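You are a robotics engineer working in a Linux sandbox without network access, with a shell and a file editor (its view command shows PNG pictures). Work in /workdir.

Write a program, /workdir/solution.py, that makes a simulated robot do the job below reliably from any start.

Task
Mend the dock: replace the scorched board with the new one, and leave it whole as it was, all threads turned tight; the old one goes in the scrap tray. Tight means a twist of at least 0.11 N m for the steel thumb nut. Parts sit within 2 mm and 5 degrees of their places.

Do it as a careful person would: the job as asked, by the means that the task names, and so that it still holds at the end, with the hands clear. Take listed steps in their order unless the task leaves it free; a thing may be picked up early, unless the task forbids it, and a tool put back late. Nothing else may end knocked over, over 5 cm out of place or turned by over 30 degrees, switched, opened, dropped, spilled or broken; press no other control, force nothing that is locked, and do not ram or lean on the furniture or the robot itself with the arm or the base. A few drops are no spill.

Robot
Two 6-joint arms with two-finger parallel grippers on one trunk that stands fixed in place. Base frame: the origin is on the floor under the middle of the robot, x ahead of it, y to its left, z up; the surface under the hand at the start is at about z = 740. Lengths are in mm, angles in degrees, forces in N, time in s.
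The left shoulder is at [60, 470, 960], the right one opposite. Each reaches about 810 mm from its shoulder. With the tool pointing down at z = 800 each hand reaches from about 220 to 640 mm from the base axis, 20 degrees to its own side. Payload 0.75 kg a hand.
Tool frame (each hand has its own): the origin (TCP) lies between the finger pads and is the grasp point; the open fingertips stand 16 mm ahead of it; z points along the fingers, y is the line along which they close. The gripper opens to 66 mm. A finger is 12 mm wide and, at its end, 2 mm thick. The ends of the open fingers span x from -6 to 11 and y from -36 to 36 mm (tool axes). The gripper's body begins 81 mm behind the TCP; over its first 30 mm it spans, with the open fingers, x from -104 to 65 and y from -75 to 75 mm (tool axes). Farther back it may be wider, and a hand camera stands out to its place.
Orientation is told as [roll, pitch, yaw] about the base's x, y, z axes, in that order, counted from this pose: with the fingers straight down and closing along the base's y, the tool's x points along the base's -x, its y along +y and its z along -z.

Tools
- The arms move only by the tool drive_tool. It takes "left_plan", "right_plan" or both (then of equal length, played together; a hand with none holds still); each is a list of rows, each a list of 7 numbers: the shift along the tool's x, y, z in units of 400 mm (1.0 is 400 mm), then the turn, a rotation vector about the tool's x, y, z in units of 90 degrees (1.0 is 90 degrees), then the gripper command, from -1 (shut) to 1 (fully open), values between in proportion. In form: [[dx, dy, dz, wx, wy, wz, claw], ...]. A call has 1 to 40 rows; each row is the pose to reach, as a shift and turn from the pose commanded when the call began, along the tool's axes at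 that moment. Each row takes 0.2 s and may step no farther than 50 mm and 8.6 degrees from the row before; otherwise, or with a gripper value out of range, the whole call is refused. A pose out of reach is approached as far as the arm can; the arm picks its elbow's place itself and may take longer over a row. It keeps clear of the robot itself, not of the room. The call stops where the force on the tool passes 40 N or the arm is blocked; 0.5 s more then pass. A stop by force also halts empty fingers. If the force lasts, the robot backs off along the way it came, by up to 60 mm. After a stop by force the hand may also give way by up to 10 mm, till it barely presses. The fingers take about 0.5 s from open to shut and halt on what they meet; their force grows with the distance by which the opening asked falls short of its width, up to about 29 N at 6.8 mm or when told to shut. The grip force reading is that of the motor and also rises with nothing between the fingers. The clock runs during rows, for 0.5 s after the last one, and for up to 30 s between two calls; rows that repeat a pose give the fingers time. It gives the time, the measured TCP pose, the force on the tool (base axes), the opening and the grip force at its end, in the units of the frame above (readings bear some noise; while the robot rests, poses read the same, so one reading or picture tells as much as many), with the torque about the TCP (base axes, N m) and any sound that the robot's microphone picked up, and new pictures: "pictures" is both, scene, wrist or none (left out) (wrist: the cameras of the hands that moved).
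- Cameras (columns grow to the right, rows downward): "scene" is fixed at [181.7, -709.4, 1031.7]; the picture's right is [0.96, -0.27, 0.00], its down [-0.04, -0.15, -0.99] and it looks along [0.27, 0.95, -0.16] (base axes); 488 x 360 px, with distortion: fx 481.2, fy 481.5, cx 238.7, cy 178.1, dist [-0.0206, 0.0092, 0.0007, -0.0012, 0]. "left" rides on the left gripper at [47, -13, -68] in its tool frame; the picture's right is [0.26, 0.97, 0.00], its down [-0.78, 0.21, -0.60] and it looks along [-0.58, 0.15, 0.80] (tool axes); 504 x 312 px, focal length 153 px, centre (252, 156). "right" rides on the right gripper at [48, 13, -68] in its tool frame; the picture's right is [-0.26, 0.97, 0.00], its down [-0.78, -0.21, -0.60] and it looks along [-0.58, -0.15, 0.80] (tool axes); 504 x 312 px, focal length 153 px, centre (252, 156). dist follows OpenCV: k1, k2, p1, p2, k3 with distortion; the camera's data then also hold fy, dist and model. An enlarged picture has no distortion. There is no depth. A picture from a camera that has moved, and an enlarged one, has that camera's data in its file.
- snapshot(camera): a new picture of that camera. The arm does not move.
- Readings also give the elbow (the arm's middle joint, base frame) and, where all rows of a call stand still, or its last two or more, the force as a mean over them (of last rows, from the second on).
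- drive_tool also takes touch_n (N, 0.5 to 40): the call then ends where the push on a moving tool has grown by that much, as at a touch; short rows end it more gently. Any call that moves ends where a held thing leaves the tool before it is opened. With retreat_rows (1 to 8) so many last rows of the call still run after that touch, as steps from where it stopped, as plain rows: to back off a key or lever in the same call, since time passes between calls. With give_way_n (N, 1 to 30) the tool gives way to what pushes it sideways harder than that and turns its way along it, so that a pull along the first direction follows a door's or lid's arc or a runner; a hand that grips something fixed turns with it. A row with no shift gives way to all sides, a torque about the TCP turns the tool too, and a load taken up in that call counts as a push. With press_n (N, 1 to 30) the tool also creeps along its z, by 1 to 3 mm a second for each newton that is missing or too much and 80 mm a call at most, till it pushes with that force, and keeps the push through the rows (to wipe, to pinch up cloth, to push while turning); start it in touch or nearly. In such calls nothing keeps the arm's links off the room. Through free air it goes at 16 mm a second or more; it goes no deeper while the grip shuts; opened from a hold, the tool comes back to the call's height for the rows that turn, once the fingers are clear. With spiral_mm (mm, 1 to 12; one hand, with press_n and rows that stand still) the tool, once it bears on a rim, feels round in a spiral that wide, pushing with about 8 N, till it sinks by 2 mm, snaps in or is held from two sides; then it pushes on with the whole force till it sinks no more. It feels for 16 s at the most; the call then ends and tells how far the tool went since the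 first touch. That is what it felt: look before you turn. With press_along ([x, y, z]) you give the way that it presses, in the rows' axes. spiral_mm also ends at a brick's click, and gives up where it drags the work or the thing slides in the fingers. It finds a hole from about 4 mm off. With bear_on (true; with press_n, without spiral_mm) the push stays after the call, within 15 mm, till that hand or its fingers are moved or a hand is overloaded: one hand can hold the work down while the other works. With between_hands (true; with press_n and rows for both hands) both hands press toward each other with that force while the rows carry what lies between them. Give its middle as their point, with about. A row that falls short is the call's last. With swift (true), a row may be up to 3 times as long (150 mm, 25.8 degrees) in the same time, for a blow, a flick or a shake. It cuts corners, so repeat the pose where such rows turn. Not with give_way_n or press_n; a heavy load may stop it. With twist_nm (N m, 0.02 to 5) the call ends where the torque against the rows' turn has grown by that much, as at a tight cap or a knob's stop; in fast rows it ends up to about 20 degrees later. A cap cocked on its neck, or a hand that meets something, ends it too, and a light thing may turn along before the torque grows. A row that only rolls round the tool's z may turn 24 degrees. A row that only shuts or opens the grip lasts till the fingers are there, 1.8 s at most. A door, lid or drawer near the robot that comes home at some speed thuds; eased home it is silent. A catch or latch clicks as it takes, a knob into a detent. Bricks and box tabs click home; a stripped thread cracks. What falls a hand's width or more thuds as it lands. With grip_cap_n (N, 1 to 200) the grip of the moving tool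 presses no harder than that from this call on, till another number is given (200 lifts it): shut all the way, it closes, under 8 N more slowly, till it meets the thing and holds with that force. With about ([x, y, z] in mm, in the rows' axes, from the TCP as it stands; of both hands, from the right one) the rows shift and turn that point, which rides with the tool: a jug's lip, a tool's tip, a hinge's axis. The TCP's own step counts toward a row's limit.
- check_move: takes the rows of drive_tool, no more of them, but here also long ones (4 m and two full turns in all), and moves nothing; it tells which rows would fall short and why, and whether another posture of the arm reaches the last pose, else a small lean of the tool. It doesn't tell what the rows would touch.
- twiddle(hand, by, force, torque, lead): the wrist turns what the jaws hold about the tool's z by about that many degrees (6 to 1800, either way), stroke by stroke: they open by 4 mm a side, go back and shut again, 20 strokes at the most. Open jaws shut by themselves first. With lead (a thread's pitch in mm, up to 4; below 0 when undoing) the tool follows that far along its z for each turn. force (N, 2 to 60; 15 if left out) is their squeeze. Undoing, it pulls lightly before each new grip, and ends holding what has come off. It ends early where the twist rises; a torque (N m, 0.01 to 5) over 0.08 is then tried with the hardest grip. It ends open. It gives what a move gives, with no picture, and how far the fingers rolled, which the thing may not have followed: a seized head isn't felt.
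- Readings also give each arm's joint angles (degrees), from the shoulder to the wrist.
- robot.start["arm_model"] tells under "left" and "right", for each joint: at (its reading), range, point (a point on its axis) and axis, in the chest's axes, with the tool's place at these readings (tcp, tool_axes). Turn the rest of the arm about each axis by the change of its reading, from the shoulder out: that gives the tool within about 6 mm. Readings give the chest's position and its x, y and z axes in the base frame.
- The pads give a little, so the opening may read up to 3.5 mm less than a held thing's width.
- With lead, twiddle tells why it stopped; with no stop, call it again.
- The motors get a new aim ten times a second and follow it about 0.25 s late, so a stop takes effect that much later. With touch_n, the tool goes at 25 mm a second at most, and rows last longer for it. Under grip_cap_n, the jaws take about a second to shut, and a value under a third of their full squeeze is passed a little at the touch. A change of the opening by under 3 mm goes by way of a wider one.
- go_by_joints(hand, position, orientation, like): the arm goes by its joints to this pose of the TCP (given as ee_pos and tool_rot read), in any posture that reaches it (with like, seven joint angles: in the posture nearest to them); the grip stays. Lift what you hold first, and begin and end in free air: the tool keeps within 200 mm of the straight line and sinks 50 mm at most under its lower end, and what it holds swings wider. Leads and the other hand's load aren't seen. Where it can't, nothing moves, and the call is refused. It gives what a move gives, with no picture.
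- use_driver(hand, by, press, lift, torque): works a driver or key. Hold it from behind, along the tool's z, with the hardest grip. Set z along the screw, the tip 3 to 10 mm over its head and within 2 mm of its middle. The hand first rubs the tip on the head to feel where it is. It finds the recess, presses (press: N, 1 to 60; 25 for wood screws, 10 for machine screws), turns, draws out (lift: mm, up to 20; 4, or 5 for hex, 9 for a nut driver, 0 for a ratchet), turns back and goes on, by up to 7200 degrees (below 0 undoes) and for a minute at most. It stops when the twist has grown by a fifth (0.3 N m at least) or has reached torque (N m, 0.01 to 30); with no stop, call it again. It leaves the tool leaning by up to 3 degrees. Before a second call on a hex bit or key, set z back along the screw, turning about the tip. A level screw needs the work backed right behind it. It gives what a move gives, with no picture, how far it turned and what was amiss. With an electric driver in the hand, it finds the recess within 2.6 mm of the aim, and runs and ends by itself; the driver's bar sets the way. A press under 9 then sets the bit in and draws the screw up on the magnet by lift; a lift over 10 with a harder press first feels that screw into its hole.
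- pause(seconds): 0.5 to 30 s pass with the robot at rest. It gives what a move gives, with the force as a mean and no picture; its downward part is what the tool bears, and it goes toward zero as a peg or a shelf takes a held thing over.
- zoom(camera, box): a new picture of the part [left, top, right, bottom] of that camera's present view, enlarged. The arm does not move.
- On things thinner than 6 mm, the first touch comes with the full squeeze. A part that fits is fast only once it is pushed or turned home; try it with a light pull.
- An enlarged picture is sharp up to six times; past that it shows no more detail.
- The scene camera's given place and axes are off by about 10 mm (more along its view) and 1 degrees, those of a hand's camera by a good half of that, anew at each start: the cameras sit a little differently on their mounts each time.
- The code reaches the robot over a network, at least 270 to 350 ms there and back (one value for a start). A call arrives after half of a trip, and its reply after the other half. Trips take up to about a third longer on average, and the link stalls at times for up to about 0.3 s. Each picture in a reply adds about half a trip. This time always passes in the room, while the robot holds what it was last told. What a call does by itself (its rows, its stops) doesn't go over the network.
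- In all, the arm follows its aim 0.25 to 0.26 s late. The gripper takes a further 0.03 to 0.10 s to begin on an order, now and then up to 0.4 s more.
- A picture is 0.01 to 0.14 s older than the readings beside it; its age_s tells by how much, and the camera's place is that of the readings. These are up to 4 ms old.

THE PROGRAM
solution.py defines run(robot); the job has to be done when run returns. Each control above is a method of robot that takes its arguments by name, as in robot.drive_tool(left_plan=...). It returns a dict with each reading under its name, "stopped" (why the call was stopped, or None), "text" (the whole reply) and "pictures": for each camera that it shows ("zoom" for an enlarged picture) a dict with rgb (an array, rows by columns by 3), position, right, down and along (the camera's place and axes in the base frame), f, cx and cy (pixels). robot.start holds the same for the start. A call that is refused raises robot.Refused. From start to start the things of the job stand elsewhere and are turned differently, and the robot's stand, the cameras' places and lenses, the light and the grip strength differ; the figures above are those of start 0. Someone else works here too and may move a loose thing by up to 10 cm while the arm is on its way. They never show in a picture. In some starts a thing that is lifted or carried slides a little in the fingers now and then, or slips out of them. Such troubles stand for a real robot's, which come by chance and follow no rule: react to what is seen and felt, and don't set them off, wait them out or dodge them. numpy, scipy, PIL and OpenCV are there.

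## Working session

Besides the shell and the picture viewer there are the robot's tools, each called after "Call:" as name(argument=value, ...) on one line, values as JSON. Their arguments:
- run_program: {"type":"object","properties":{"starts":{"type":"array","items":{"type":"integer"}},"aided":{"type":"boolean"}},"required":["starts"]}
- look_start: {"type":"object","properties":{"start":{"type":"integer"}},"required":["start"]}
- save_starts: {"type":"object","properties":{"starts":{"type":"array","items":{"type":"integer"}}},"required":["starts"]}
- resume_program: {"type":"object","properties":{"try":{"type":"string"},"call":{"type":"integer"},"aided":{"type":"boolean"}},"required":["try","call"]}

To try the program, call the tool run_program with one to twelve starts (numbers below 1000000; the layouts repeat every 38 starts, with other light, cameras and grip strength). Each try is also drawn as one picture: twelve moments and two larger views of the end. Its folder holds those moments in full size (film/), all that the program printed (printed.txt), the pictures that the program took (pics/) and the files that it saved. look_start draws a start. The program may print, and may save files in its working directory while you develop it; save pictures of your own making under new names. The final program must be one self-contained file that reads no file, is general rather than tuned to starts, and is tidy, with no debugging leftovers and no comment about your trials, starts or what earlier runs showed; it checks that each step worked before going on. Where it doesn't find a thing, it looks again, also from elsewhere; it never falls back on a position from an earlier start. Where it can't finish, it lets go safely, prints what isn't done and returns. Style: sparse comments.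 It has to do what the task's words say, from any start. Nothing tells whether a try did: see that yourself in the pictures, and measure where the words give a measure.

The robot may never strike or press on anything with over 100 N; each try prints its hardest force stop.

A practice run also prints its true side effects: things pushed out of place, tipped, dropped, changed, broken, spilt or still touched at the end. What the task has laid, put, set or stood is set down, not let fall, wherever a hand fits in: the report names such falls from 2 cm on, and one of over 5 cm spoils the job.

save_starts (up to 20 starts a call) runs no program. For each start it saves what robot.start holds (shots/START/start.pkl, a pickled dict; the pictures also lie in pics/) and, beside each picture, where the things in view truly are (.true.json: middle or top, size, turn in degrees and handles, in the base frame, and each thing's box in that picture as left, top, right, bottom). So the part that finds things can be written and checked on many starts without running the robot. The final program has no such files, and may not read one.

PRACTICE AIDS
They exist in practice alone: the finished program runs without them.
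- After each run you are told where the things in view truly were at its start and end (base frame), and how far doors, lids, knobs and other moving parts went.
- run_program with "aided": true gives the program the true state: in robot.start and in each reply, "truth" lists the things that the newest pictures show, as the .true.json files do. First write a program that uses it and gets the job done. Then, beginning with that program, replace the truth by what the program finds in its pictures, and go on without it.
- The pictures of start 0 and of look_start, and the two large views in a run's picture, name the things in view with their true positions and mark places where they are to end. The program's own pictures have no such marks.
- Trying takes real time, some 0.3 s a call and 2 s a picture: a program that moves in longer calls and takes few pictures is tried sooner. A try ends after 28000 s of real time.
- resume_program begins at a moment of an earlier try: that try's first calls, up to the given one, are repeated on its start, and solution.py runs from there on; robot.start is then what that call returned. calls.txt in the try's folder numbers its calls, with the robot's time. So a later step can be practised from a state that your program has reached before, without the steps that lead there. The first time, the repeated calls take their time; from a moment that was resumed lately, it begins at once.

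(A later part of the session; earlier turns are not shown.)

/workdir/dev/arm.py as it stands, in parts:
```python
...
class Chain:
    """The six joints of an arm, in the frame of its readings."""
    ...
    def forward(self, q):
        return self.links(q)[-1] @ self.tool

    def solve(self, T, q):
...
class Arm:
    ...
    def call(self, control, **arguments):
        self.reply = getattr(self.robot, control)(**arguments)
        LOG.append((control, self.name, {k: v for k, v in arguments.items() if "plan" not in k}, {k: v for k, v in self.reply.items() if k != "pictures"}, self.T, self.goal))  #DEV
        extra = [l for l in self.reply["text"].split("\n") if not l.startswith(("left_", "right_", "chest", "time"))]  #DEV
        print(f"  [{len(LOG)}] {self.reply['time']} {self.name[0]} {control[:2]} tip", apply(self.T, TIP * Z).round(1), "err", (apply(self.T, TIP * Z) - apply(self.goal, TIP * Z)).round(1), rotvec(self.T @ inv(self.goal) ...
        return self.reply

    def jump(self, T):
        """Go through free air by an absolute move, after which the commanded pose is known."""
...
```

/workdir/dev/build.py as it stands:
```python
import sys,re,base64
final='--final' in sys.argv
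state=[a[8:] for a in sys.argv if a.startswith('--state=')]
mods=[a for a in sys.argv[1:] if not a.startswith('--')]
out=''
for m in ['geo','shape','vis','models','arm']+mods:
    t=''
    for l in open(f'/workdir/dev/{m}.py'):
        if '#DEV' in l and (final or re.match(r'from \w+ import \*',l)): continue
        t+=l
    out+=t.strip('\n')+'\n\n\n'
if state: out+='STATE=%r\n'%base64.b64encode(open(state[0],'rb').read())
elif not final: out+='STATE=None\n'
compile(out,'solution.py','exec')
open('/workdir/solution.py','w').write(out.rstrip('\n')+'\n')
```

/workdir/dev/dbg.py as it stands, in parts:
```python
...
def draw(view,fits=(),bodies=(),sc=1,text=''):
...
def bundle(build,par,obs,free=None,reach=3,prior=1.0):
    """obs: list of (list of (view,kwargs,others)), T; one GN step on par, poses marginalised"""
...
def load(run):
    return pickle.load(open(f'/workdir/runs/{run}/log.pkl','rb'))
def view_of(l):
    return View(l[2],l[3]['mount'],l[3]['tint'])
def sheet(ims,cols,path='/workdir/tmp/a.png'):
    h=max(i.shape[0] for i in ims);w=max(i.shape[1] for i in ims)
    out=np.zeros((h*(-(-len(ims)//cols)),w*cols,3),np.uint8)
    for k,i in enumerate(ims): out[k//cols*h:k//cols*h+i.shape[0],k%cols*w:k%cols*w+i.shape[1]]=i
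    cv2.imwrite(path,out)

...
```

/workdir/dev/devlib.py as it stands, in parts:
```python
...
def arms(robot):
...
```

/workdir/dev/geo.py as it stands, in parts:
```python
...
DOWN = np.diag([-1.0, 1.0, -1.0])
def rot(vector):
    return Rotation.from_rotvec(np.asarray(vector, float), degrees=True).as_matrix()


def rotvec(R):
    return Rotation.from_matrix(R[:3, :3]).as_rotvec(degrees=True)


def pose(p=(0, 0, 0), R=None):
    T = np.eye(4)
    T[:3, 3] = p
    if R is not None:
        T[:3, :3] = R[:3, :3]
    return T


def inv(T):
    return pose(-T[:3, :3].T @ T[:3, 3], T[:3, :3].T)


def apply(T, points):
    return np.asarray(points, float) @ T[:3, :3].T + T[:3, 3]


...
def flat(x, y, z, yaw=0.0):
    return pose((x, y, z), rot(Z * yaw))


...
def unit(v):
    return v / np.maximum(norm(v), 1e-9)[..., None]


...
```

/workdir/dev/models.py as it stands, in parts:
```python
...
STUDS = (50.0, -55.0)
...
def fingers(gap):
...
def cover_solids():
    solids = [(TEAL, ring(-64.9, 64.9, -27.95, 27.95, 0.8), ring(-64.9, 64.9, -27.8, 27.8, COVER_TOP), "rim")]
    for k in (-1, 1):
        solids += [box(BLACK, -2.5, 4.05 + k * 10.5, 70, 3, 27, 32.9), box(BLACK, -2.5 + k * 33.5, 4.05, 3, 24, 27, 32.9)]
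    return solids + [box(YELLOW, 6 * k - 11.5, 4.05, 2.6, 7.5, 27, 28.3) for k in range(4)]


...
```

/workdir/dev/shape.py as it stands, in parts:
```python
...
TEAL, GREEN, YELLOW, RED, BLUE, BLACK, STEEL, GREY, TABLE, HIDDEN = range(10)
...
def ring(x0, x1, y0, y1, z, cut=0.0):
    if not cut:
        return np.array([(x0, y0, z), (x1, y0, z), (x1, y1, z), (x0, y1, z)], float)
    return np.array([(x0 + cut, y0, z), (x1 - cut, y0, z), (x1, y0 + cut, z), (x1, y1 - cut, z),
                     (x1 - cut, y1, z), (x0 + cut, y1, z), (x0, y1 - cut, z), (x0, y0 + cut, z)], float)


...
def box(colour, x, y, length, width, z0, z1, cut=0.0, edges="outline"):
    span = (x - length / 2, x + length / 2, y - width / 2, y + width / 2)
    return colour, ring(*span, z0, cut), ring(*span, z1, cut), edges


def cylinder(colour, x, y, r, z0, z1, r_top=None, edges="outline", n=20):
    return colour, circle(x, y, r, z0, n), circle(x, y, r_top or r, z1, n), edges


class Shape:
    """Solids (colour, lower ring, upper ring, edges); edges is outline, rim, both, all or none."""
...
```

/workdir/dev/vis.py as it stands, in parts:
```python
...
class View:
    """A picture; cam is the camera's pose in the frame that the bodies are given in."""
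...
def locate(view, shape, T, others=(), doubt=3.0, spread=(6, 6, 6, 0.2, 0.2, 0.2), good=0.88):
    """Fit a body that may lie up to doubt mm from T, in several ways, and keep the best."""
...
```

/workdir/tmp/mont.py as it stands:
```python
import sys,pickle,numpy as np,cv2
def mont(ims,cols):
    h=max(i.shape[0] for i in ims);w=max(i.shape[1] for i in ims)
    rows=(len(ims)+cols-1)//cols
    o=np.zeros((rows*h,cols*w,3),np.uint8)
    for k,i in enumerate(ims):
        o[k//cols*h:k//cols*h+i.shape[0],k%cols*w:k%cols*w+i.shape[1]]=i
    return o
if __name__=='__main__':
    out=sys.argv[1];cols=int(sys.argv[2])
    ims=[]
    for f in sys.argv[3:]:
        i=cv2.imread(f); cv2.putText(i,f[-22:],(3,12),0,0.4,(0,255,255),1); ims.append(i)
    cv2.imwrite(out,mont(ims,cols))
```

View /workdir/tmp/a.png

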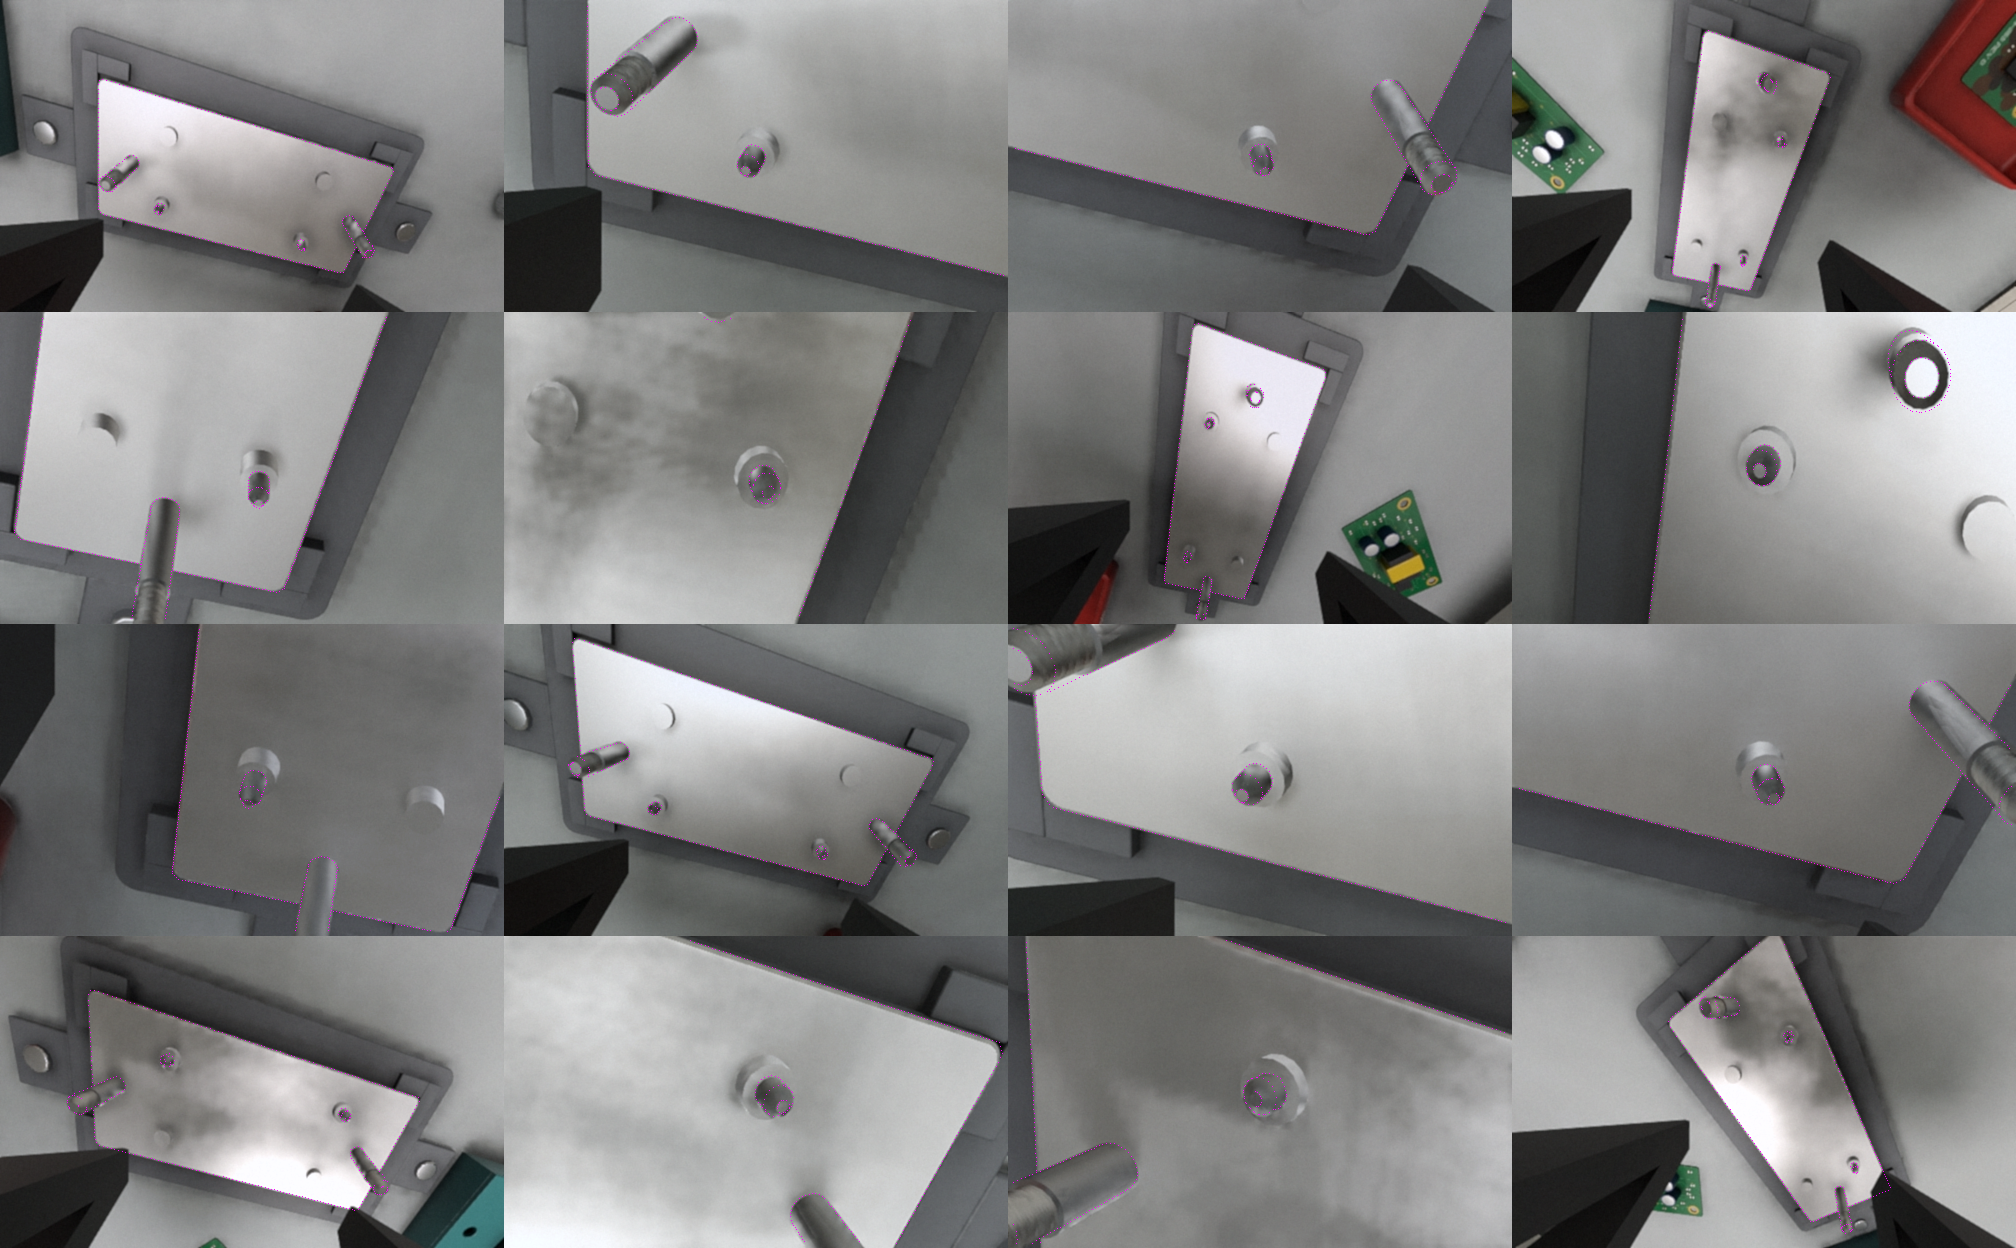

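```bash
cd /workdir/dev; cat > ../tmp/m3.py <<'EOF'
import sys; sys.path.insert(0,'/workdir/dev')
from dbg import *
from models import *
L=load('016_start3'); D=flat(381,145,752,-90)
def base(w=56,cut=1.2,lr=2.8,lh=24,sr=2.5,st=1.5,sh=36,sc=1.5,x0=50,x1=-55,nl=154,nw=82,nz=-7):
    s=[box(TABLE,0,0,129.8,w,-7,0,cut,'rim'),box(GREY,0,0,nl,nw,-12,nz,2.5,'none')]
    for x in (x0,x1): s+=[cylinder(STEEL,x,0,lr,0,lh),cylinder(STEEL,x,0,sr,lh,sh-sc),cylinder(STEEL,x,0,sr,sh-sc,sh,st,'both')]
    for x in (-35,35): s+=[cylinder(STEEL,x,15,1.9,5,10),cylinder(STEEL,x,15,1.9,10,12.7,.8,'both')]
    return Shape(s)
obs=[];oth=[(fingers(66),np.eye(4))]
for i in range(210,240,4):
    l=L[i-1]; vs=[view_of(L[i-1+k]) for k in range(3)]
    F=locate(vs[0],base(),inv(l[4])@D,oth,3,(5,5,5,.5,.5,.5))
    obs.append(dict(T=F.T,views=[(v,{},oth) for v in vs]))
par=dict(w=56,lr=2.8,lh=24,sr=2.5,st=1.5,sh=36.5,sc=1.5,x0=50,x1=-55)
for r in (6,4,3,3,2,2): par=bundle(base,par,obs,reach=r)
print(par)
L=load('014_start3')
def cov(hr=3.1,sr=2.5,st=1.5,sh=36,sc=1.5,dx=0,dy0=0,dy1=0):
    s=cover_solids()
    for x,dy in zip(STUDS,(dy0,dy1)): s+=[cylinder(BLACK,x,0,hr,27,27.02,edges='rim'),cylinder(STEEL,x+dx,dy,sr,26,sh-sc),cylinder(STEEL,x+dx,dy,sr,sh-sc,sh,st,'both')]
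    return Shape(s)
obs=[]
for i in range(124,142,4):
    l=L[i-1]; vs=[view_of(L[i-1+k]) for k in range(3)]
    F=locate(vs[0],cov(),inv(l[4])@D,oth,3,(5,5,5,.5,.5,.5))
    obs.append(dict(T=F.T,views=[(v,{},oth) for v in vs]))
par=dict(hr=3.1,sr=2.5,st=1.5,sh=36,sc=1.5,dx=0,dy0=0,dy1=0)
for r in (6,4,3,3,2,2): par=bundle(cov,par,obs,reach=r)
print(par)
ims=[draw(v,bodies=[(cov(**par),o['T'])]) for o in obs for v,_,_ in o['views']][:8]
S=pickle.load(open('/workdir/tmp/set7.pkl','rb'))
def tray(l=125,w=85,c=5,l0=119,w0=79,h=18.5): return Shape([(RED,ring(-l0/2,l0/2,-w0/2,w0/2,1,c),ring(-l/2,l/2,-w/2,w/2,h,c),'outline')])
obs=[]
for e in S:
    if e['tag']=='tray':
        t=e['truth']['scrap tray']; T=inv(e['H'])@flat(*t['centre'][:2],740,t['yaw']); v=View(e['p'],e['M']); o=[(fingers(e['gap']),np.eye(4))]
        F=locate(v,tray(),T,o,6,(8,8,2,.3,.3,1))
        if F.score>.4: obs.append(dict(T=F.T,T0=T,prior=[.01,.01,1,10,10,1],views=[(v,{},o)]))
par=dict(l=125,w=85,c=5,l0=119,w0=79,h=18.5)
for r in (6,4,3,3,2,2): par=bundle(tray,par,obs,reach=r,free=['w','c','l0','w0','h'])
print(par,len(obs))
ims+=[draw(v,bodies=[(tray(**par),o['T'])]) for o in obs for v,_,_ in o['views']][::2][:8]
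sheet(ims,4)
EOF
python3 ../tmp/m3.py
```

```text
rms 0.867 score 0.790
rms 0.636 score 0.826
rms 0.522 score 0.847
rms 0.508 score 0.853
rms 0.414 score 0.861
rms 0.411 score 0.854
{'w': 55.811, 'lr': 2.954, 'lh': 24.125, 'sr': 2.498, 'st': 1.533, 'sh': 36.356, 'sc': 0.973, 'x0': 50.11, 'x1': -55.042}
rms 0.795 score 0.806
rms 0.593 score 0.838
rms 0.500 score 0.852
rms 0.486 score 0.863
rms 0.395 score 0.877
rms 0.394 score 0.877
{'hr': 3.161, 'sr': 2.552, 'st': 1.655, 'sh': 36.26, 'sc': 1.762, 'dx': 0.628, 'dy0': -0.386, 'dy1': -0.45}
rms 0.373 score 0.968
rms 0.254 score 0.989
rms 0.233 score 0.989
rms 0.232 score 0.989
rms 0.213 score 0.989
rms 0.212 score 0.989
{'l': 125, 'w': 85.197, 'c': 3.985, 'l0': 119.0, 'w0': 79.0, 'h': 17.51} 12
```

View /workdir/tmp/a.png

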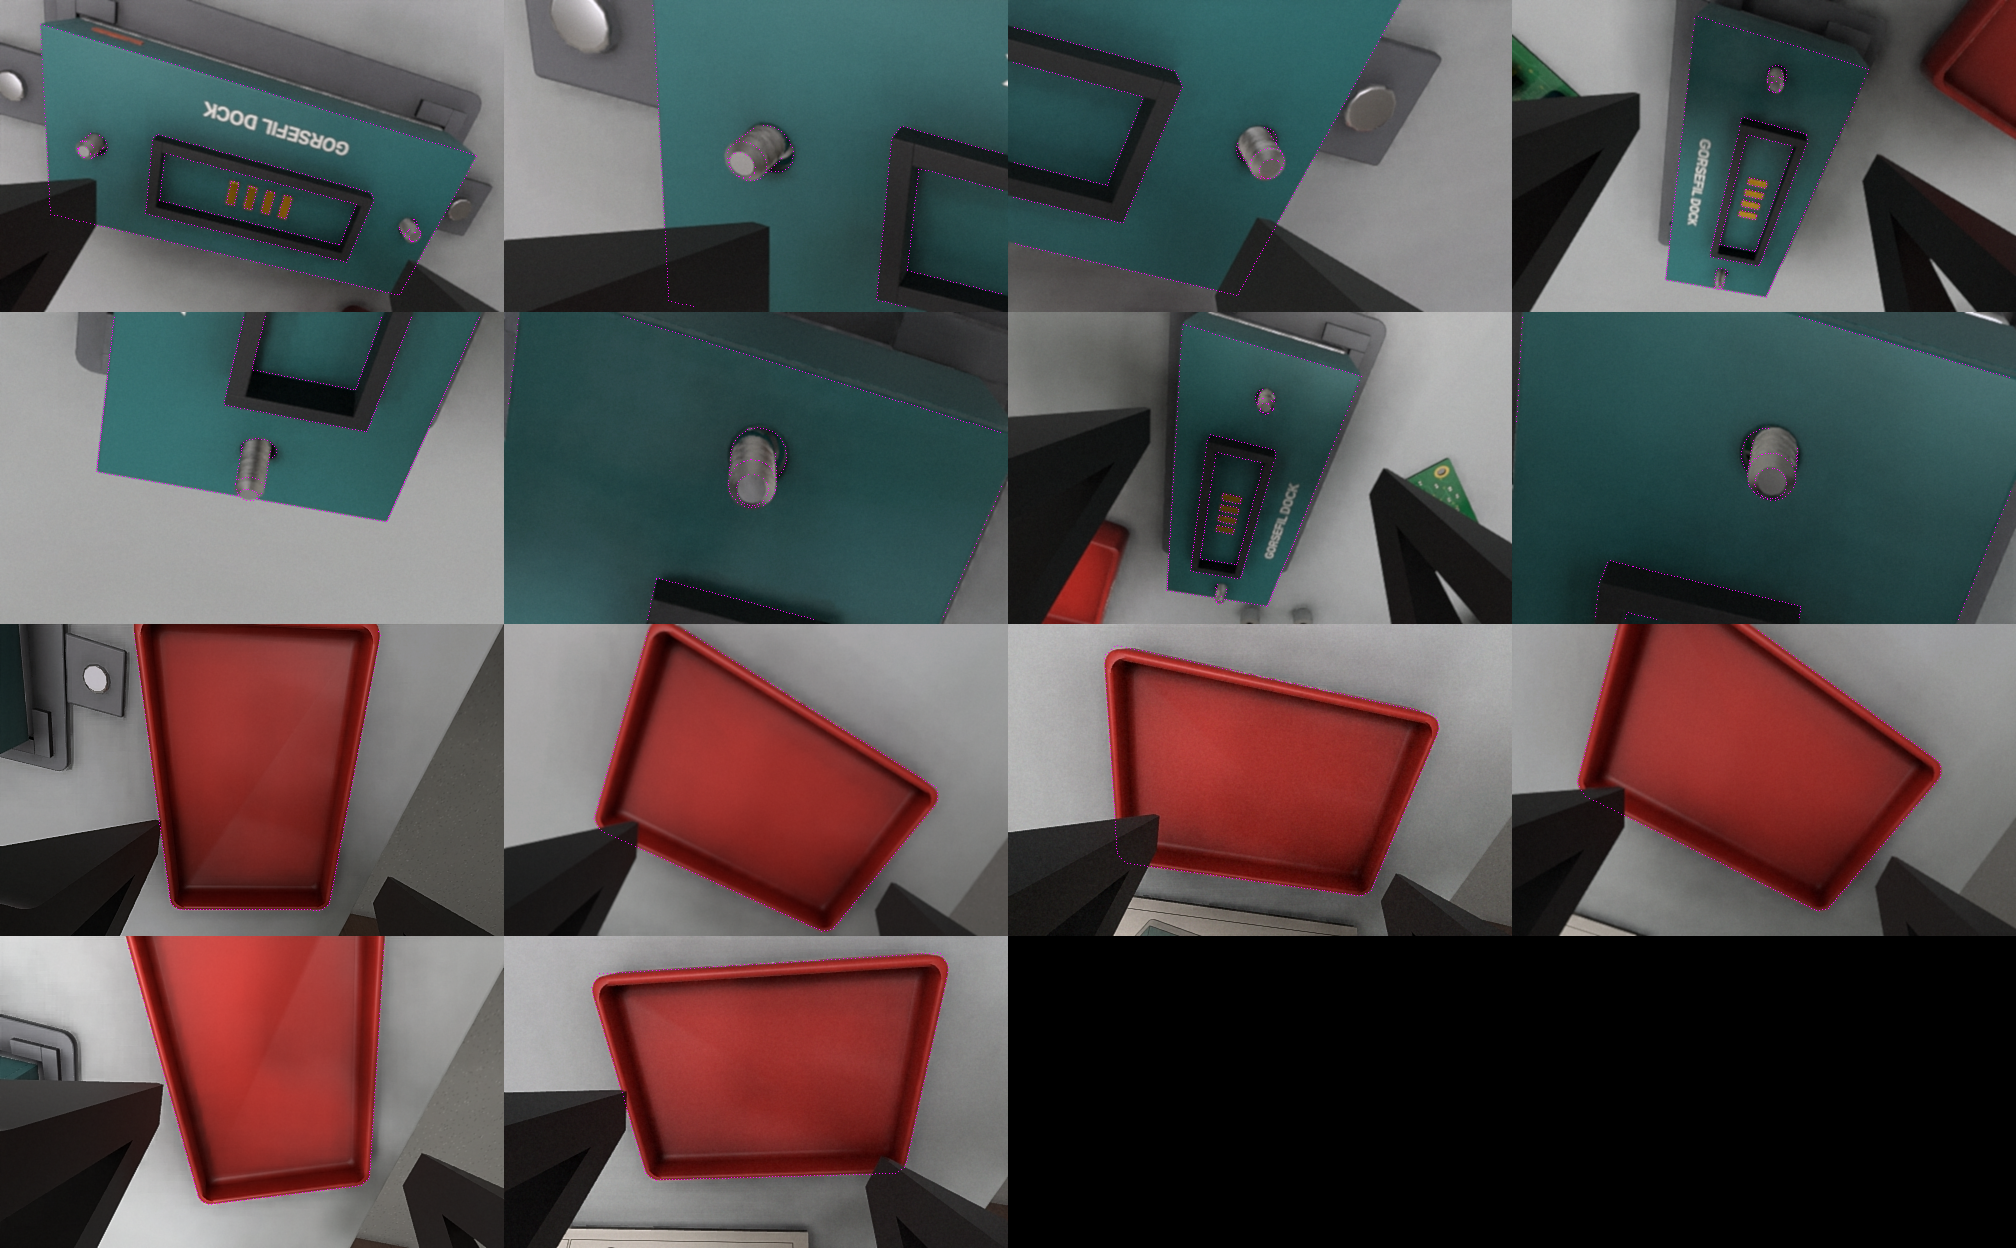

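```bash
cd /workdir/dev; cat > e9.py <<'EOF'
from devlib import *  #DEV
import io,contextlib
def job(robot):
  a,b,save,_=arms(robot)
  for a,G in ((a,pose((420,130,850),rot(-60*Z)@DOWN)),(b,pose((440,-100,880),rot(60*Z)@DOWN))):
    if a.side>0: b.jump(pose((280,-400,980),DOWN))
    a.jump(G)
    def raw(qs):
        o=inv(a.chain.forward(a.command))
        rows=[]
        for q in qs:
            d=o@a.chain.forward(q); rows.append([float(v) for v in (*d[:3,3]/400,*rotvec(d)/90,1)])
        with contextlib.redirect_stdout(io.StringIO()): a.call('drive_tool',**{a.name+'_plan':rows},swift=True)
        a.command=qs[-1]
    c=a.command.copy()
    for j,lever in ((0,500),(3,200),(4,216)):
        out=[];q0=a.joints
        for mm in list(np.arange(1,8)*.5)+list(np.arange(6,-8,-1)*.5)+list(np.arange(-6,2)*.5):
            q=c.copy(); q[j]+=np.degrees(mm/lever); raw([q]); out.append((np.radians(a.joints-q0)[j]*lever))
        print('RES',a.name,j,' '.join('%.1f'%v for v in out))
    a.jump(pose((280,400*a.side,980),DOWN))
EOF
python3 build.py devlib e9
```

```text
(no output)
```

Call:
run_program(starts=[3,0], aided=true)

```text
start 3: the program ran to its end; ended at 192 s after 179 calls; force stops 0; side effects: none; picture: runs/017_start3/film.png
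truly, at the start (base frame, mm): new board middle [263.0, 157.0, 748.0], turned 141.0 degrees; dock cover middle [380.0, 145.0, 768.0], turned -90.0 degrees; steel thumb nut middle [380.0, 200.0, 784.0], turned -90.0 degrees; steel thumb nut middle [380.0, 95.0, 784.0], turned -90.0 degrees; scrap tray top [495.0, 259.0, 744.0], turned -103.0 degrees; dock base middle [380.0, 145.0, 766.0], turned -90.0 degrees; scrap tray middle [495.0, 259.0, 750.0], turned -103.0 degrees; dock leaflet middle [689.0, 88.0, 873.0], turned -98.0 degrees
truly, at the end (base frame, mm): new board middle [263.0, 157.0, 748.0], turned 141.0 degrees; dock cover middle [380.0, 145.0, 768.0], turned -90.0 degrees; steel thumb nut middle [380.0, 200.0, 784.0], turned -90.0 degrees; steel thumb nut middle [380.0, 95.0, 784.0], turned -90.0 degrees; scrap tray top [495.0, 259.0, 744.0], turned -103.0 degrees; middle frame middle [490.0, -380.0, 751.0], turned -92.0 degrees; scrap tray middle [495.0, 259.0, 750.0], turned -103.0 degrees; dock base middle [380.0, 145.0, 766.0], turned -90.0 degrees; back shell middle [495.0, -600.0, 763.0], turned -90.0 degrees; screen unit middle [620.0, -390.0, 746.0], turned -88.0 degrees
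  [1] 2.5 r go tip [ 279.2 -399.4  961.1] err [-0.8  0.6 -2.9] [-0.2  0.9  0.3] F [3.1 0.4 2.2] Tz -0.02 q7 17.4 gap 66.0 0.0
  [2] 4.5 l go tip [415.7 134.1 827.7] err [-4.3  4.1 -6.3] [0.9 1.1 0.3] F [-3.7  3.6  1.1] Tz 0.03 q7 -16.5 gap 66.0 0.0
RES left 0 0.0 0.1 1.0 1.9 1.9 3.4 3.4 3.2 3.6 3.2 2.9 2.6 2.4 0.4 0.4 0.3 0.3 -1.6 -1.6 -2.5 -3.3 -3.3 -3.4 -3.3 -3.4 -3.1 -2.8 -2.8 -2.3
RES left 3 0.0 0.0 0.0 0.5 0.5 0.5 2.6 2.6 3.0 1.8 1.8 1.8 0.5 0.5 -0.7 -0.8 -0.8 -1.9 -3.0 -3.0 -3.0 -3.0 -3.0 -3.0 -2.3 -2.3 -2.3 -1.4 -1.0
RES left 4 -0.1 -0.2 0.2 0.9 1.2 1.1 2.6 2.7 3.3 1.0 1.0 1.0 1.0 1.3 -0.5 -1.0 -0.9 -0.8 -0.7 -4.4 -4.5 -4.5 -4.6 -2.2 -2.1 -1.9 -1.9 -1.9 0.2
  [90] 96.9 l go tip [280.7 399.4 960.4] err [ 0.7 -0.6 -3.6] [ 0.3  0.6 -0.4] F [ 2.9 -1.8 -0.2] Tz -0.02 q7 17.4 gap 66.0 0.1
  [91] 99.2 r go tip [ 436.6 -105.   855.9] err [-3.4 -5.  -8.1] [-0.9  0.9 -0.2] F [-5.  -4.9  0.4] Tz -0.02 q7 -15.7 gap 66.0 0.1
RES right 0 -0.0 0.4 0.4 0.5 1.3 1.8 2.5 2.6 2.6 2.6 2.6 2.6 2.5 2.3 1.8 1.4 1.2 1.0 -0.6 -0.6 -1.0 -1.0 -1.0 -0.9 -0.6 -0.8 -0.8 -0.7 -0.1
RES right 3 0.0 1.0 1.0 1.0 3.6 3.6 3.6 3.6 3.6 3.6 1.7 1.6 1.6 1.6 -0.2 -0.2 -0.2 -0.6 -0.5 -2.4 -2.5 -2.5 -2.5 -1.5 -1.5 -1.1 -0.3 -0.3 -0.3
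RES right 4 0.1 0.2 0.1 -0.3 0.4 0.9 0.7 0.6 1.1 1.4 1.4 1.4 0.2 0.2 0.2 -3.4 -3.5 -3.1 -4.4 -4.7 -4.6 -4.4 -4.4 -4.4 -4.4 -4.3 -3.0 -3.6 -1.3
  [179] 192.2 r go tip [ 280.3 -398.6  961.5] err [ 0.3  1.4 -2.5] [-0.3  0.8  0.4] F [2.1 1.6 0.6] Tz 0.0 q7 17.6 gap 66.0 0.0

start 0: the program ran to its end; ended at 196 s after 179 calls; force stops 0; side effects: none; picture: runs/017_start0/film.png
truly, at the start (base frame, mm): new board middle [465.0, -90.0, 748.0], turned -156.0 degrees; dock cover middle [380.0, 45.0, 768.0], turned -90.0 degrees; steel thumb nut middle [380.0, 100.0, 784.0], turned -90.0 degrees; steel thumb nut middle [380.0, -5.0, 784.0], turned -90.0 degrees; scrap tray top [405.0, 204.0, 744.0], turned 13.0 degrees; scrap tray middle [405.0, 204.0, 750.0], turned 13.0 degrees; dock base middle [380.0, 45.0, 766.0], turned -90.0 degrees; dock leaflet middle [655.0, -64.0, 873.0], turned -95.0 degrees; middle frame middle [490.0, -480.0, 751.0], turned -92.0 degrees
truly, at the end (base frame, mm): new board middle [465.0, -90.0, 748.0], turned -156.0 degrees; dock cover middle [380.0, 45.0, 768.0], turned -90.0 degrees; steel thumb nut middle [380.0, 100.0, 784.0], turned -90.0 degrees; steel thumb nut middle [380.0, -5.0, 784.0], turned -90.0 degrees; scrap tray top [405.0, 204.0, 744.0], turned 13.0 degrees; middle frame middle [490.0, -480.0, 751.0], turned -92.0 degrees; scrap tray middle [405.0, 204.0, 750.0], turned 13.0 degrees; screen unit middle [620.0, -490.0, 746.0], turned -88.0 degrees; back shell middle [495.0, -700.0, 763.0], turned -90.0 degrees; dock base middle [380.0, 45.0, 766.0], turned -90.0 degrees
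  [1] 2.1 r go tip [ 279.6 -399.2  960.7] err [-0.4  0.8 -3.3] [-0.1  0.9  0.1] F [3.5 1.7 1.3] Tz 0.02 q7 17.5 gap 65.9 0.0
  [2] 3.7 l go tip [414.5 133.4 827.3] err [-5.5  3.4 -6.7] [1.2 1.1 0.2] F [-3.2  4.4  1.3] Tz 0.04 q7 -16.2 gap 65.9 0.1
RES left 0 0.2 0.2 0.2 -0.0 0.1 0.1 -0.0 0.0 0.0 -0.2 -0.3 -0.4 -0.5 -1.0 -1.1 -1.7 -2.3 -2.4 -3.2 -3.7 -3.9 -3.5 -3.7 -3.7 -4.0 -4.0 -3.8 -3.8 -3.8
RES left 3 0.0 0.0 0.0 1.1 1.1 1.1 2.3 2.3 2.3 2.3 2.2 0.8 0.5 0.5 -1.7 -1.8 -2.4 -2.4 -2.4 -2.4 -4.7 -4.7 -3.5 -3.5 -3.5 -2.3 -2.3 -1.1 -1.1
RES left 4 -0.1 -0.1 0.2 0.1 3.0 3.0 3.3 3.4 3.7 1.6 2.2 1.7 1.5 0.2 -0.3 -0.4 -0.4 -1.9 -2.0 -2.0 -3.6 -3.7 -3.1 -3.1 -2.8 -2.3 -1.4 -1.1 0.6
  [90] 98.8 l go tip [280.7 399.2 960.8] err [ 0.7 -0.8 -3.2] [ 0.3  0.7 -0.6] F [ 3.3 -1.8  0.3] Tz 0.0 q7 17.3 gap 65.9 0.0
  [91] 101.2 r go tip [ 436.8 -103.3  855.7] err [-3.2 -3.3 -8.3] [-0.8  0.9 -0.1] F [-5.5 -5.4  0.1] Tz 0.0 q7 -15.8 gap 65.9 0.0
RES right 0 -0.1 0.0 0.7 0.7 1.3 1.4 2.2 2.3 2.4 2.3 2.3 2.3 2.2 0.7 0.7 0.7 0.3 -0.8 -1.2 -1.2 -2.7 -2.6 -2.7 -2.7 -2.7 -0.6 -0.4 -0.4 -0.3
RES right 3 0.0 0.0 2.3 2.3 2.4 2.3 2.3 2.3 2.3 2.3 2.3 1.5 1.5 1.5 0.3 0.3 -0.8 -0.8 -1.9 -1.9 -2.6 -2.8 -2.8 -2.0 -2.0 -2.0 0.1 0.2 0.2
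RES right 4 0.2 0.3 0.3 1.0 1.4 1.4 1.3 1.2 1.7 2.2 2.4 1.8 1.3 1.4 -0.0 0.1 0.1 -0.7 -1.3 -1.9 -1.9 -1.9 -2.4 -2.2 -2.2 -2.1 -2.2 -1.8 -1.9
  [179] 195.8 r go tip [ 279.8 -400.3  960.6] err [-0.2 -0.3 -3.4] [-0.4  1.   0.3] F [4.1 0.6 0.7] Tz 0.01 q7 17.4 gap 65.9 0.0
```

```bash
cd /workdir/dev; cat > ../tmp/k4.py <<'EOF'
import sys; sys.path.insert(0,'/workdir/dev')
from dbg import *
from arm import *
st=pickle.load(open('/workdir/shots/3/start.pkl','rb')); C=Chain(st,'left')
L=load('017_start3')
q=lambda l:C.solve(l[4],np.delete(l[3]['left_joint angles'],2))
q0=q(L[1])
for i in range(2,89):
    l=L[i]; d=apply(l[4],16*Z)-apply(L[1][4],16*Z); u=unit(np.array([360,-340,0.])); t=np.cross(Z,u); F=np.array(l[3]['left_contact_force'])
    print(i,(i-2)%29,(q(l)-q0).round(2),'r %.1f t %.1f z %.1f'%(d@u,d@t,d[2]),' F %.1f %.1f %.1f'%(F@u,F@t,F[2]),l[3]['time'])
EOF
python3 ../tmp/k4.py
```

```text
2 0 [ 0.    0.05 -0.13 -0.04 -0.13  0.02] r 1.2 t 0.1 z 0.2  F -2.9 -0.4 1.1 5.5
3 1 [ 0.01  0.01 -0.07 -0.01 -0.26 -0.09] r 1.4 t -0.0 z 0.2  F -2.2 -0.3 0.2 6.6
4 2 [ 0.12  0.04 -0.07 -0.01 -0.28 -0.08] r 1.4 t -1.0 z -0.0  F -4.2 0.8 0.4 7.6
5 3 [ 0.22  0.06 -0.11 -0.01 -0.26  0.02] r 1.5 t -1.8 z -0.0  F -5.9 0.6 -0.1 8.6
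6 4 [ 0.22  0.09 -0.15 -0.01 -0.26  0.02] r 1.7 t -1.8 z -0.1  F -5.1 0.6 0.7 9.7
7 5 [ 0.39  0.12 -0.18 -0.36 -0.24  0.03] r 1.7 t -2.1 z -0.2  F -2.3 -0.1 0.9 10.7
8 6 [ 0.4   0.13 -0.2  -0.36 -0.23  0.04] r 1.8 t -2.1 z -0.2  F -2.3 0.2 1.2 11.7
9 7 [ 0.37  0.06 -0.1  -0.33 -0.36 -0.  ] r 1.8 t -2.0 z -0.1  F 0.4 -0.6 1.4 12.8
10 8 [ 0.41  0.16 -0.21 -0.19 -0.42 -0.02] r 2.5 t -2.8 z -0.4  F 0.3 0.6 1.5 13.8
11 9 [ 0.37  0.16 -0.19 -0.2  -0.44 -0.15] r 2.4 t -2.5 z -0.5  F -0.9 -0.5 1.1 14.8
12 10 [ 0.34  0.16 -0.19 -0.2  -0.44 -0.19] r 2.4 t -2.2 z -0.5  F -1.6 -0.0 0.0 15.8
13 11 [ 0.3   0.12 -0.15 -0.2  -0.44 -0.22] r 2.3 t -1.9 z -0.4  F -1.5 0.3 1.0 16.9
14 12 [ 0.28  0.12 -0.12 -0.2  -0.47 -0.24] r 2.2 t -1.7 z -0.5  F -1.4 -0.5 -0.3 17.9
15 13 [ 0.04  0.18 -0.2  -0.2  -0.44 -0.48] r 2.5 t 0.3 z -0.6  F -1.1 0.4 0.9 19.0
16 14 [ 0.04  0.16 -0.15 -0.2  -0.48 -0.48] r 2.3 t 0.3 z -0.7  F -4.1 -0.6 -0.2 20.0
17 15 [ 0.03  0.17 -0.18 -0.2  -0.45 -0.49] r 2.4 t 0.4 z -0.6  F -3.9 0.0 0.3 21.0
18 16 [ 0.04  0.22 -0.33 -0.23 -0.27 -0.47] r 2.5 t 0.5 z -0.4  F -5.3 0.2 -0.8 22.1
19 17 [-0.18  0.21 -0.29  0.01 -0.33 -0.49] r 2.5 t 1.6 z -0.5  F -2.9 -0.3 0.8 23.1
20 18 [-0.18  0.22 -0.28  0.01 -0.35 -0.49] r 2.5 t 1.6 z -0.6  F 0.0 -0.9 0.8 24.1
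21 19 [-0.28  0.22 -0.3   0.01 -0.33 -0.49] r 2.5 t 2.4 z -0.5  F -1.8 -0.2 1.1 25.3
22 20 [-0.38  0.19 -0.2   0.01 -0.4  -0.59] r 2.3 t 3.3 z -0.7  F -2.4 -0.2 0.0 26.3
23 21 [-0.38  0.19 -0.2   0.01 -0.4  -0.59] r 2.3 t 3.3 z -0.7  F -3.2 0.5 0.6 27.3
24 22 [-0.39  0.2  -0.23  0.01 -0.39 -0.6 ] r 2.3 t 3.3 z -0.7  F -2.7 -0.1 0.5 28.4
25 23 [-0.38  0.22 -0.25  0.01 -0.38 -0.59] r 2.4 t 3.3 z -0.7  F -0.3 -1.0 0.7 29.4
26 24 [-0.39  0.2  -0.18  0.04 -0.53 -0.61] r 2.6 t 3.2 z -0.9  F 3.3 -0.6 1.1 30.4
27 25 [-0.36  0.25 -0.26  0.01 -0.41 -0.56] r 2.5 t 3.0 z -1.0  F -1.3 0.6 -0.2 31.5
28 26 [-0.32  0.25 -0.25  0.01 -0.41 -0.53] r 2.5 t 2.8 z -1.0  F -0.8 0.5 1.0 32.5
29 27 [-0.32  0.29 -0.32  0.01 -0.38 -0.52] r 2.7 t 2.7 z -1.0  F -1.6 0.0 1.1 33.6
30 28 [-0.27  0.29 -0.31  0.01 -0.39 -0.47] r 2.7 t 2.3 z -1.1  F 0.1 -0.4 0.5 34.6
31 0 [-0.26  0.29 -0.28  0.01 -0.42 -0.47] r 2.6 t 2.2 z -1.2  F -0.1 -0.1 0.6 35.7
32 1 [-0.26  0.3  -0.28  0.01 -0.43 -0.47] r 2.6 t 2.2 z -1.3  F -0.2 0.4 0.2 36.7
33 2 [-0.19  0.29 -0.24  0.01 -0.46 -0.39] r 2.5 t 1.6 z -1.4  F 0.8 0.0 0.7 37.7
34 3 [-0.11  0.26 -0.17  0.15 -0.57 -0.28] r 2.6 t 0.5 z -1.5  F 2.3 1.1 1.0 38.8
35 4 [ 0.01  0.27 -0.12  0.15 -0.63 -0.26] r 2.5 t -0.6 z -1.8  F 0.8 -0.4 0.2 39.8
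36 5 [ 0.02  0.26 -0.09  0.15 -0.66 -0.25] r 2.4 t -0.7 z -1.9  F 1.9 0.9 0.8 40.8
37 6 [ 0.01  0.33 -0.21  0.76 -0.34 -0.2 ] r 1.8 t -2.7 z -1.9  F -0.2 0.2 1.1 41.9
38 7 [ 0.02  0.32 -0.19  0.75 -0.35 -0.29] r 1.7 t -2.8 z -1.9  F -0.8 0.2 -0.1 42.9
39 8 [-0.02  0.36 -0.24  0.86 -0.31 -0.38] r 1.7 t -2.7 z -2.0  F -1.1 -0.4 0.5 43.9
40 9 [-0.    0.4  -0.27  0.51 -0.3  -0.21] r 1.8 t -1.7 z -2.2  F -2.9 -0.6 -0.6 45.0
41 10 [-0.    0.4  -0.27  0.51 -0.3  -0.21] r 1.8 t -1.7 z -2.2  F 0.5 1.0 -0.2 46.0
42 11 [-0.    0.41 -0.27  0.51 -0.32 -0.21] r 1.8 t -1.7 z -2.3  F -1.2 0.4 -0.4 47.0
43 12 [-0.01  0.37 -0.23  0.16 -0.3  -0.28] r 1.7 t -0.4 z -2.1  F -0.8 1.0 1.1 48.1
44 13 [-0.01  0.38 -0.23  0.16 -0.31 -0.38] r 1.7 t -0.4 z -2.2  F -2.9 0.4 -0.4 49.1
45 14 [-0.01  0.38 -0.23 -0.19 -0.3  -0.23] r 1.6 t 0.7 z -2.2  F -3.0 0.2 0.0 50.1
46 15 [ 0.    0.37 -0.32 -0.22 -0.11 -0.21] r 1.4 t 0.7 z -1.7  F -5.2 -0.4 -0.7 51.2
47 16 [ 0.    0.4  -0.37 -0.22 -0.09 -0.21] r 1.6 t 0.7 z -1.7  F -3.4 0.2 0.0 52.2
48 17 [ 0.01  0.37 -0.38 -0.54 -0.13 -0.28] r 1.9 t 1.8 z -1.4  F -1.8 -0.1 0.4 53.4
49 18 [ 0.01  0.43 -0.48 -0.85 -0.19 -0.15] r 2.5 t 2.8 z -1.5  F -3.8 -0.8 0.0 54.4
50 19 [ 0.01  0.44 -0.47 -0.85 -0.2  -0.15] r 2.5 t 2.8 z -1.6  F -0.1 -0.3 0.4 55.4
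51 20 [ 0.02  0.43 -0.45 -0.85 -0.21 -0.14] r 2.5 t 2.8 z -1.6  F 0.4 -0.1 0.1 56.4
52 21 [ 0.    0.43 -0.45 -0.85 -0.21 -0.16] r 2.5 t 2.9 z -1.6  F -3.0 0.4 0.5 57.5
53 22 [ 0.01  0.39 -0.38 -0.85 -0.24 -0.15] r 2.3 t 2.8 z -1.6  F -2.5 0.1 0.4 58.5
54 23 [ 0.03  0.4  -0.4  -0.85 -0.23 -0.12] r 2.3 t 2.6 z -1.6  F -1.9 0.3 0.9 59.5
55 24 [ 0.04  0.45 -0.45 -0.64 -0.18 -0.11] r 2.3 t 1.9 z -1.8  F -2.9 -0.3 -0.1 60.6
56 25 [ 0.04  0.45 -0.45 -0.64 -0.18 -0.11] r 2.3 t 1.9 z -1.8  F -0.1 -0.1 -0.3 61.6
57 26 [ 0.04  0.46 -0.44 -0.64 -0.19 -0.11] r 2.3 t 1.9 z -1.9  F -0.6 0.0 -0.3 62.6
58 27 [ 0.01  0.44 -0.39 -0.39 -0.26 -0.13] r 2.3 t 1.2 z -2.0  F -0.6 0.3 -0.2 63.7
59 28 [ 0.06  0.43 -0.37 -0.29 -0.25 -0.13] r 2.1 t 0.5 z -2.0  F 2.0 -0.4 -0.4 64.7
60 0 [ 0.06  0.41 -0.31 -0.29 -0.28 -0.23] r 2.0 t 0.5 z -2.1  F 2.9 -0.4 1.0 65.8
61 1 [ 0.05  0.4  -0.29 -0.29 -0.29 -0.23] r 1.9 t 0.6 z -2.1  F 2.5 -0.1 -0.5 66.8
62 2 [ 0.06  0.45 -0.35 -0.32 -0.18 -0.21] r 1.7 t 0.6 z -2.2  F 2.9 0.3 1.5 67.8
63 3 [ 0.04  0.42 -0.27 -0.28 -0.01 -0.24] r 0.7 t 0.6 z -2.3  F 2.9 0.8 0.0 68.8
64 4 [ 0.05  0.47 -0.32 -0.31  0.08 -0.22] r 0.5 t 0.6 z -2.5  F 2.4 0.2 1.2 69.9
65 5 [ 0.05  0.45 -0.27 -0.31  0.05 -0.22] r 0.4 t 0.6 z -2.6  F 2.3 0.4 0.6 70.9
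66 6 [ 0.07  0.42 -0.23 -0.33  0.45 -0.19] r -1.3 t 0.5 z -2.5  F -4.0 -0.3 -0.6 71.9
67 7 [ 0.06  0.43 -0.26 -0.33  0.47 -0.2 ] r -1.2 t 0.6 z -2.4  F -3.8 -0.0 0.7 73.0
68 8 [ 0.04  0.47 -0.33 -0.26  0.63 -0.25] r -1.5 t 0.5 z -2.4  F -4.4 0.5 -0.1 74.0
69 9 [ 0.05  0.45 -0.22 -0.21  0.03 -0.26] r 0.1 t 0.3 z -2.8  F 4.0 -0.5 0.7 75.0
70 10 [ 0.06  0.43 -0.19 -0.21  0.02 -0.25] r 0.1 t 0.2 z -2.8  F -0.5 -1.0 -0.3 76.1
71 11 [ 0.06  0.43 -0.19 -0.21  0.02 -0.25] r 0.1 t 0.2 z -2.8  F -0.5 -0.5 -0.3 77.1
72 12 [ 0.05  0.45 -0.22 -0.21  0.03 -0.26] r 0.1 t 0.3 z -2.8  F 0.1 -0.3 -0.3 78.1
73 13 [ 0.05  0.43 -0.26 -0.21  0.1  -0.27] r 0.2 t 0.3 z -2.4  F -5.1 -0.6 -0.8 79.2
74 14 [ 0.04  0.42 -0.27 -0.05 -0.37 -0.44] r 2.0 t -0.2 z -2.4  F 1.6 0.3 0.5 80.2
75 15 [ 0.02  0.41 -0.23 -0.02 -0.5  -0.47] r 2.3 t -0.1 z -2.5  F -0.6 -0.3 0.8 81.2
76 16 [ 0.03  0.42 -0.25 -0.02 -0.49 -0.46] r 2.3 t -0.2 z -2.5  F -3.2 0.2 0.5 82.3
77 17 [ 0.03  0.44 -0.3  -0.02 -0.45 -0.46] r 2.5 t -0.2 z -2.4  F -3.9 0.5 1.1 83.3
78 18 [ 0.02  0.46 -0.36 -0.02 -0.42 -0.48] r 2.6 t -0.1 z -2.3  F -2.7 0.6 0.6 84.3
79 19 [ 0.02  0.51 -0.14 -0.01 -1.41 -0.48] r 5.0 t -0.1 z -3.8  F 4.0 0.7 0.1 85.4
80 20 [ 0.01  0.5  -0.11 -0.01 -1.44 -0.49] r 4.9 t -0.1 z -3.9  F 0.7 -0.0 1.2 86.4
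81 21 [ 0.02  0.48 -0.09 -0.01 -1.44 -0.48] r 4.8 t -0.1 z -3.8  F 3.7 -0.2 -0.6 87.4
82 22 [ 0.01  0.48 -0.06 -0.01 -1.46 -0.49] r 4.7 t -0.1 z -3.9  F 4.2 0.0 -0.5 88.5
83 23 [ 0.02  0.49  0.01 -0.02 -0.82 -0.47] r 1.9 t -0.1 z -4.3  F -2.8 0.1 0.4 89.5
84 24 [ 0.02  0.44  0.04 -0.02 -0.79 -0.47] r 1.7 t -0.1 z -4.0  F -4.7 0.4 -1.0 90.5
85 25 [ 0.02  0.45 -0.01 -0.02 -0.76 -0.47] r 1.9 t -0.1 z -3.9  F -3.0 -0.3 0.8 91.7
86 26 [ 0.01  0.47 -0.03 -0.02 -0.75 -0.48] r 1.9 t -0.0 z -3.9  F 2.0 -0.6 0.9 92.7
87 27 [ 0.01  0.47 -0.03 -0.02 -0.75 -0.48] r 1.9 t -0.0 z -3.9  F 2.6 0.4 0.2 93.8
88 28 [ 0.02  0.39 -0.2  -0.01 -0.19 -0.47] r 1.0 t -0.2 z -2.4  F -4.9 0.4 0.4 94.8
```

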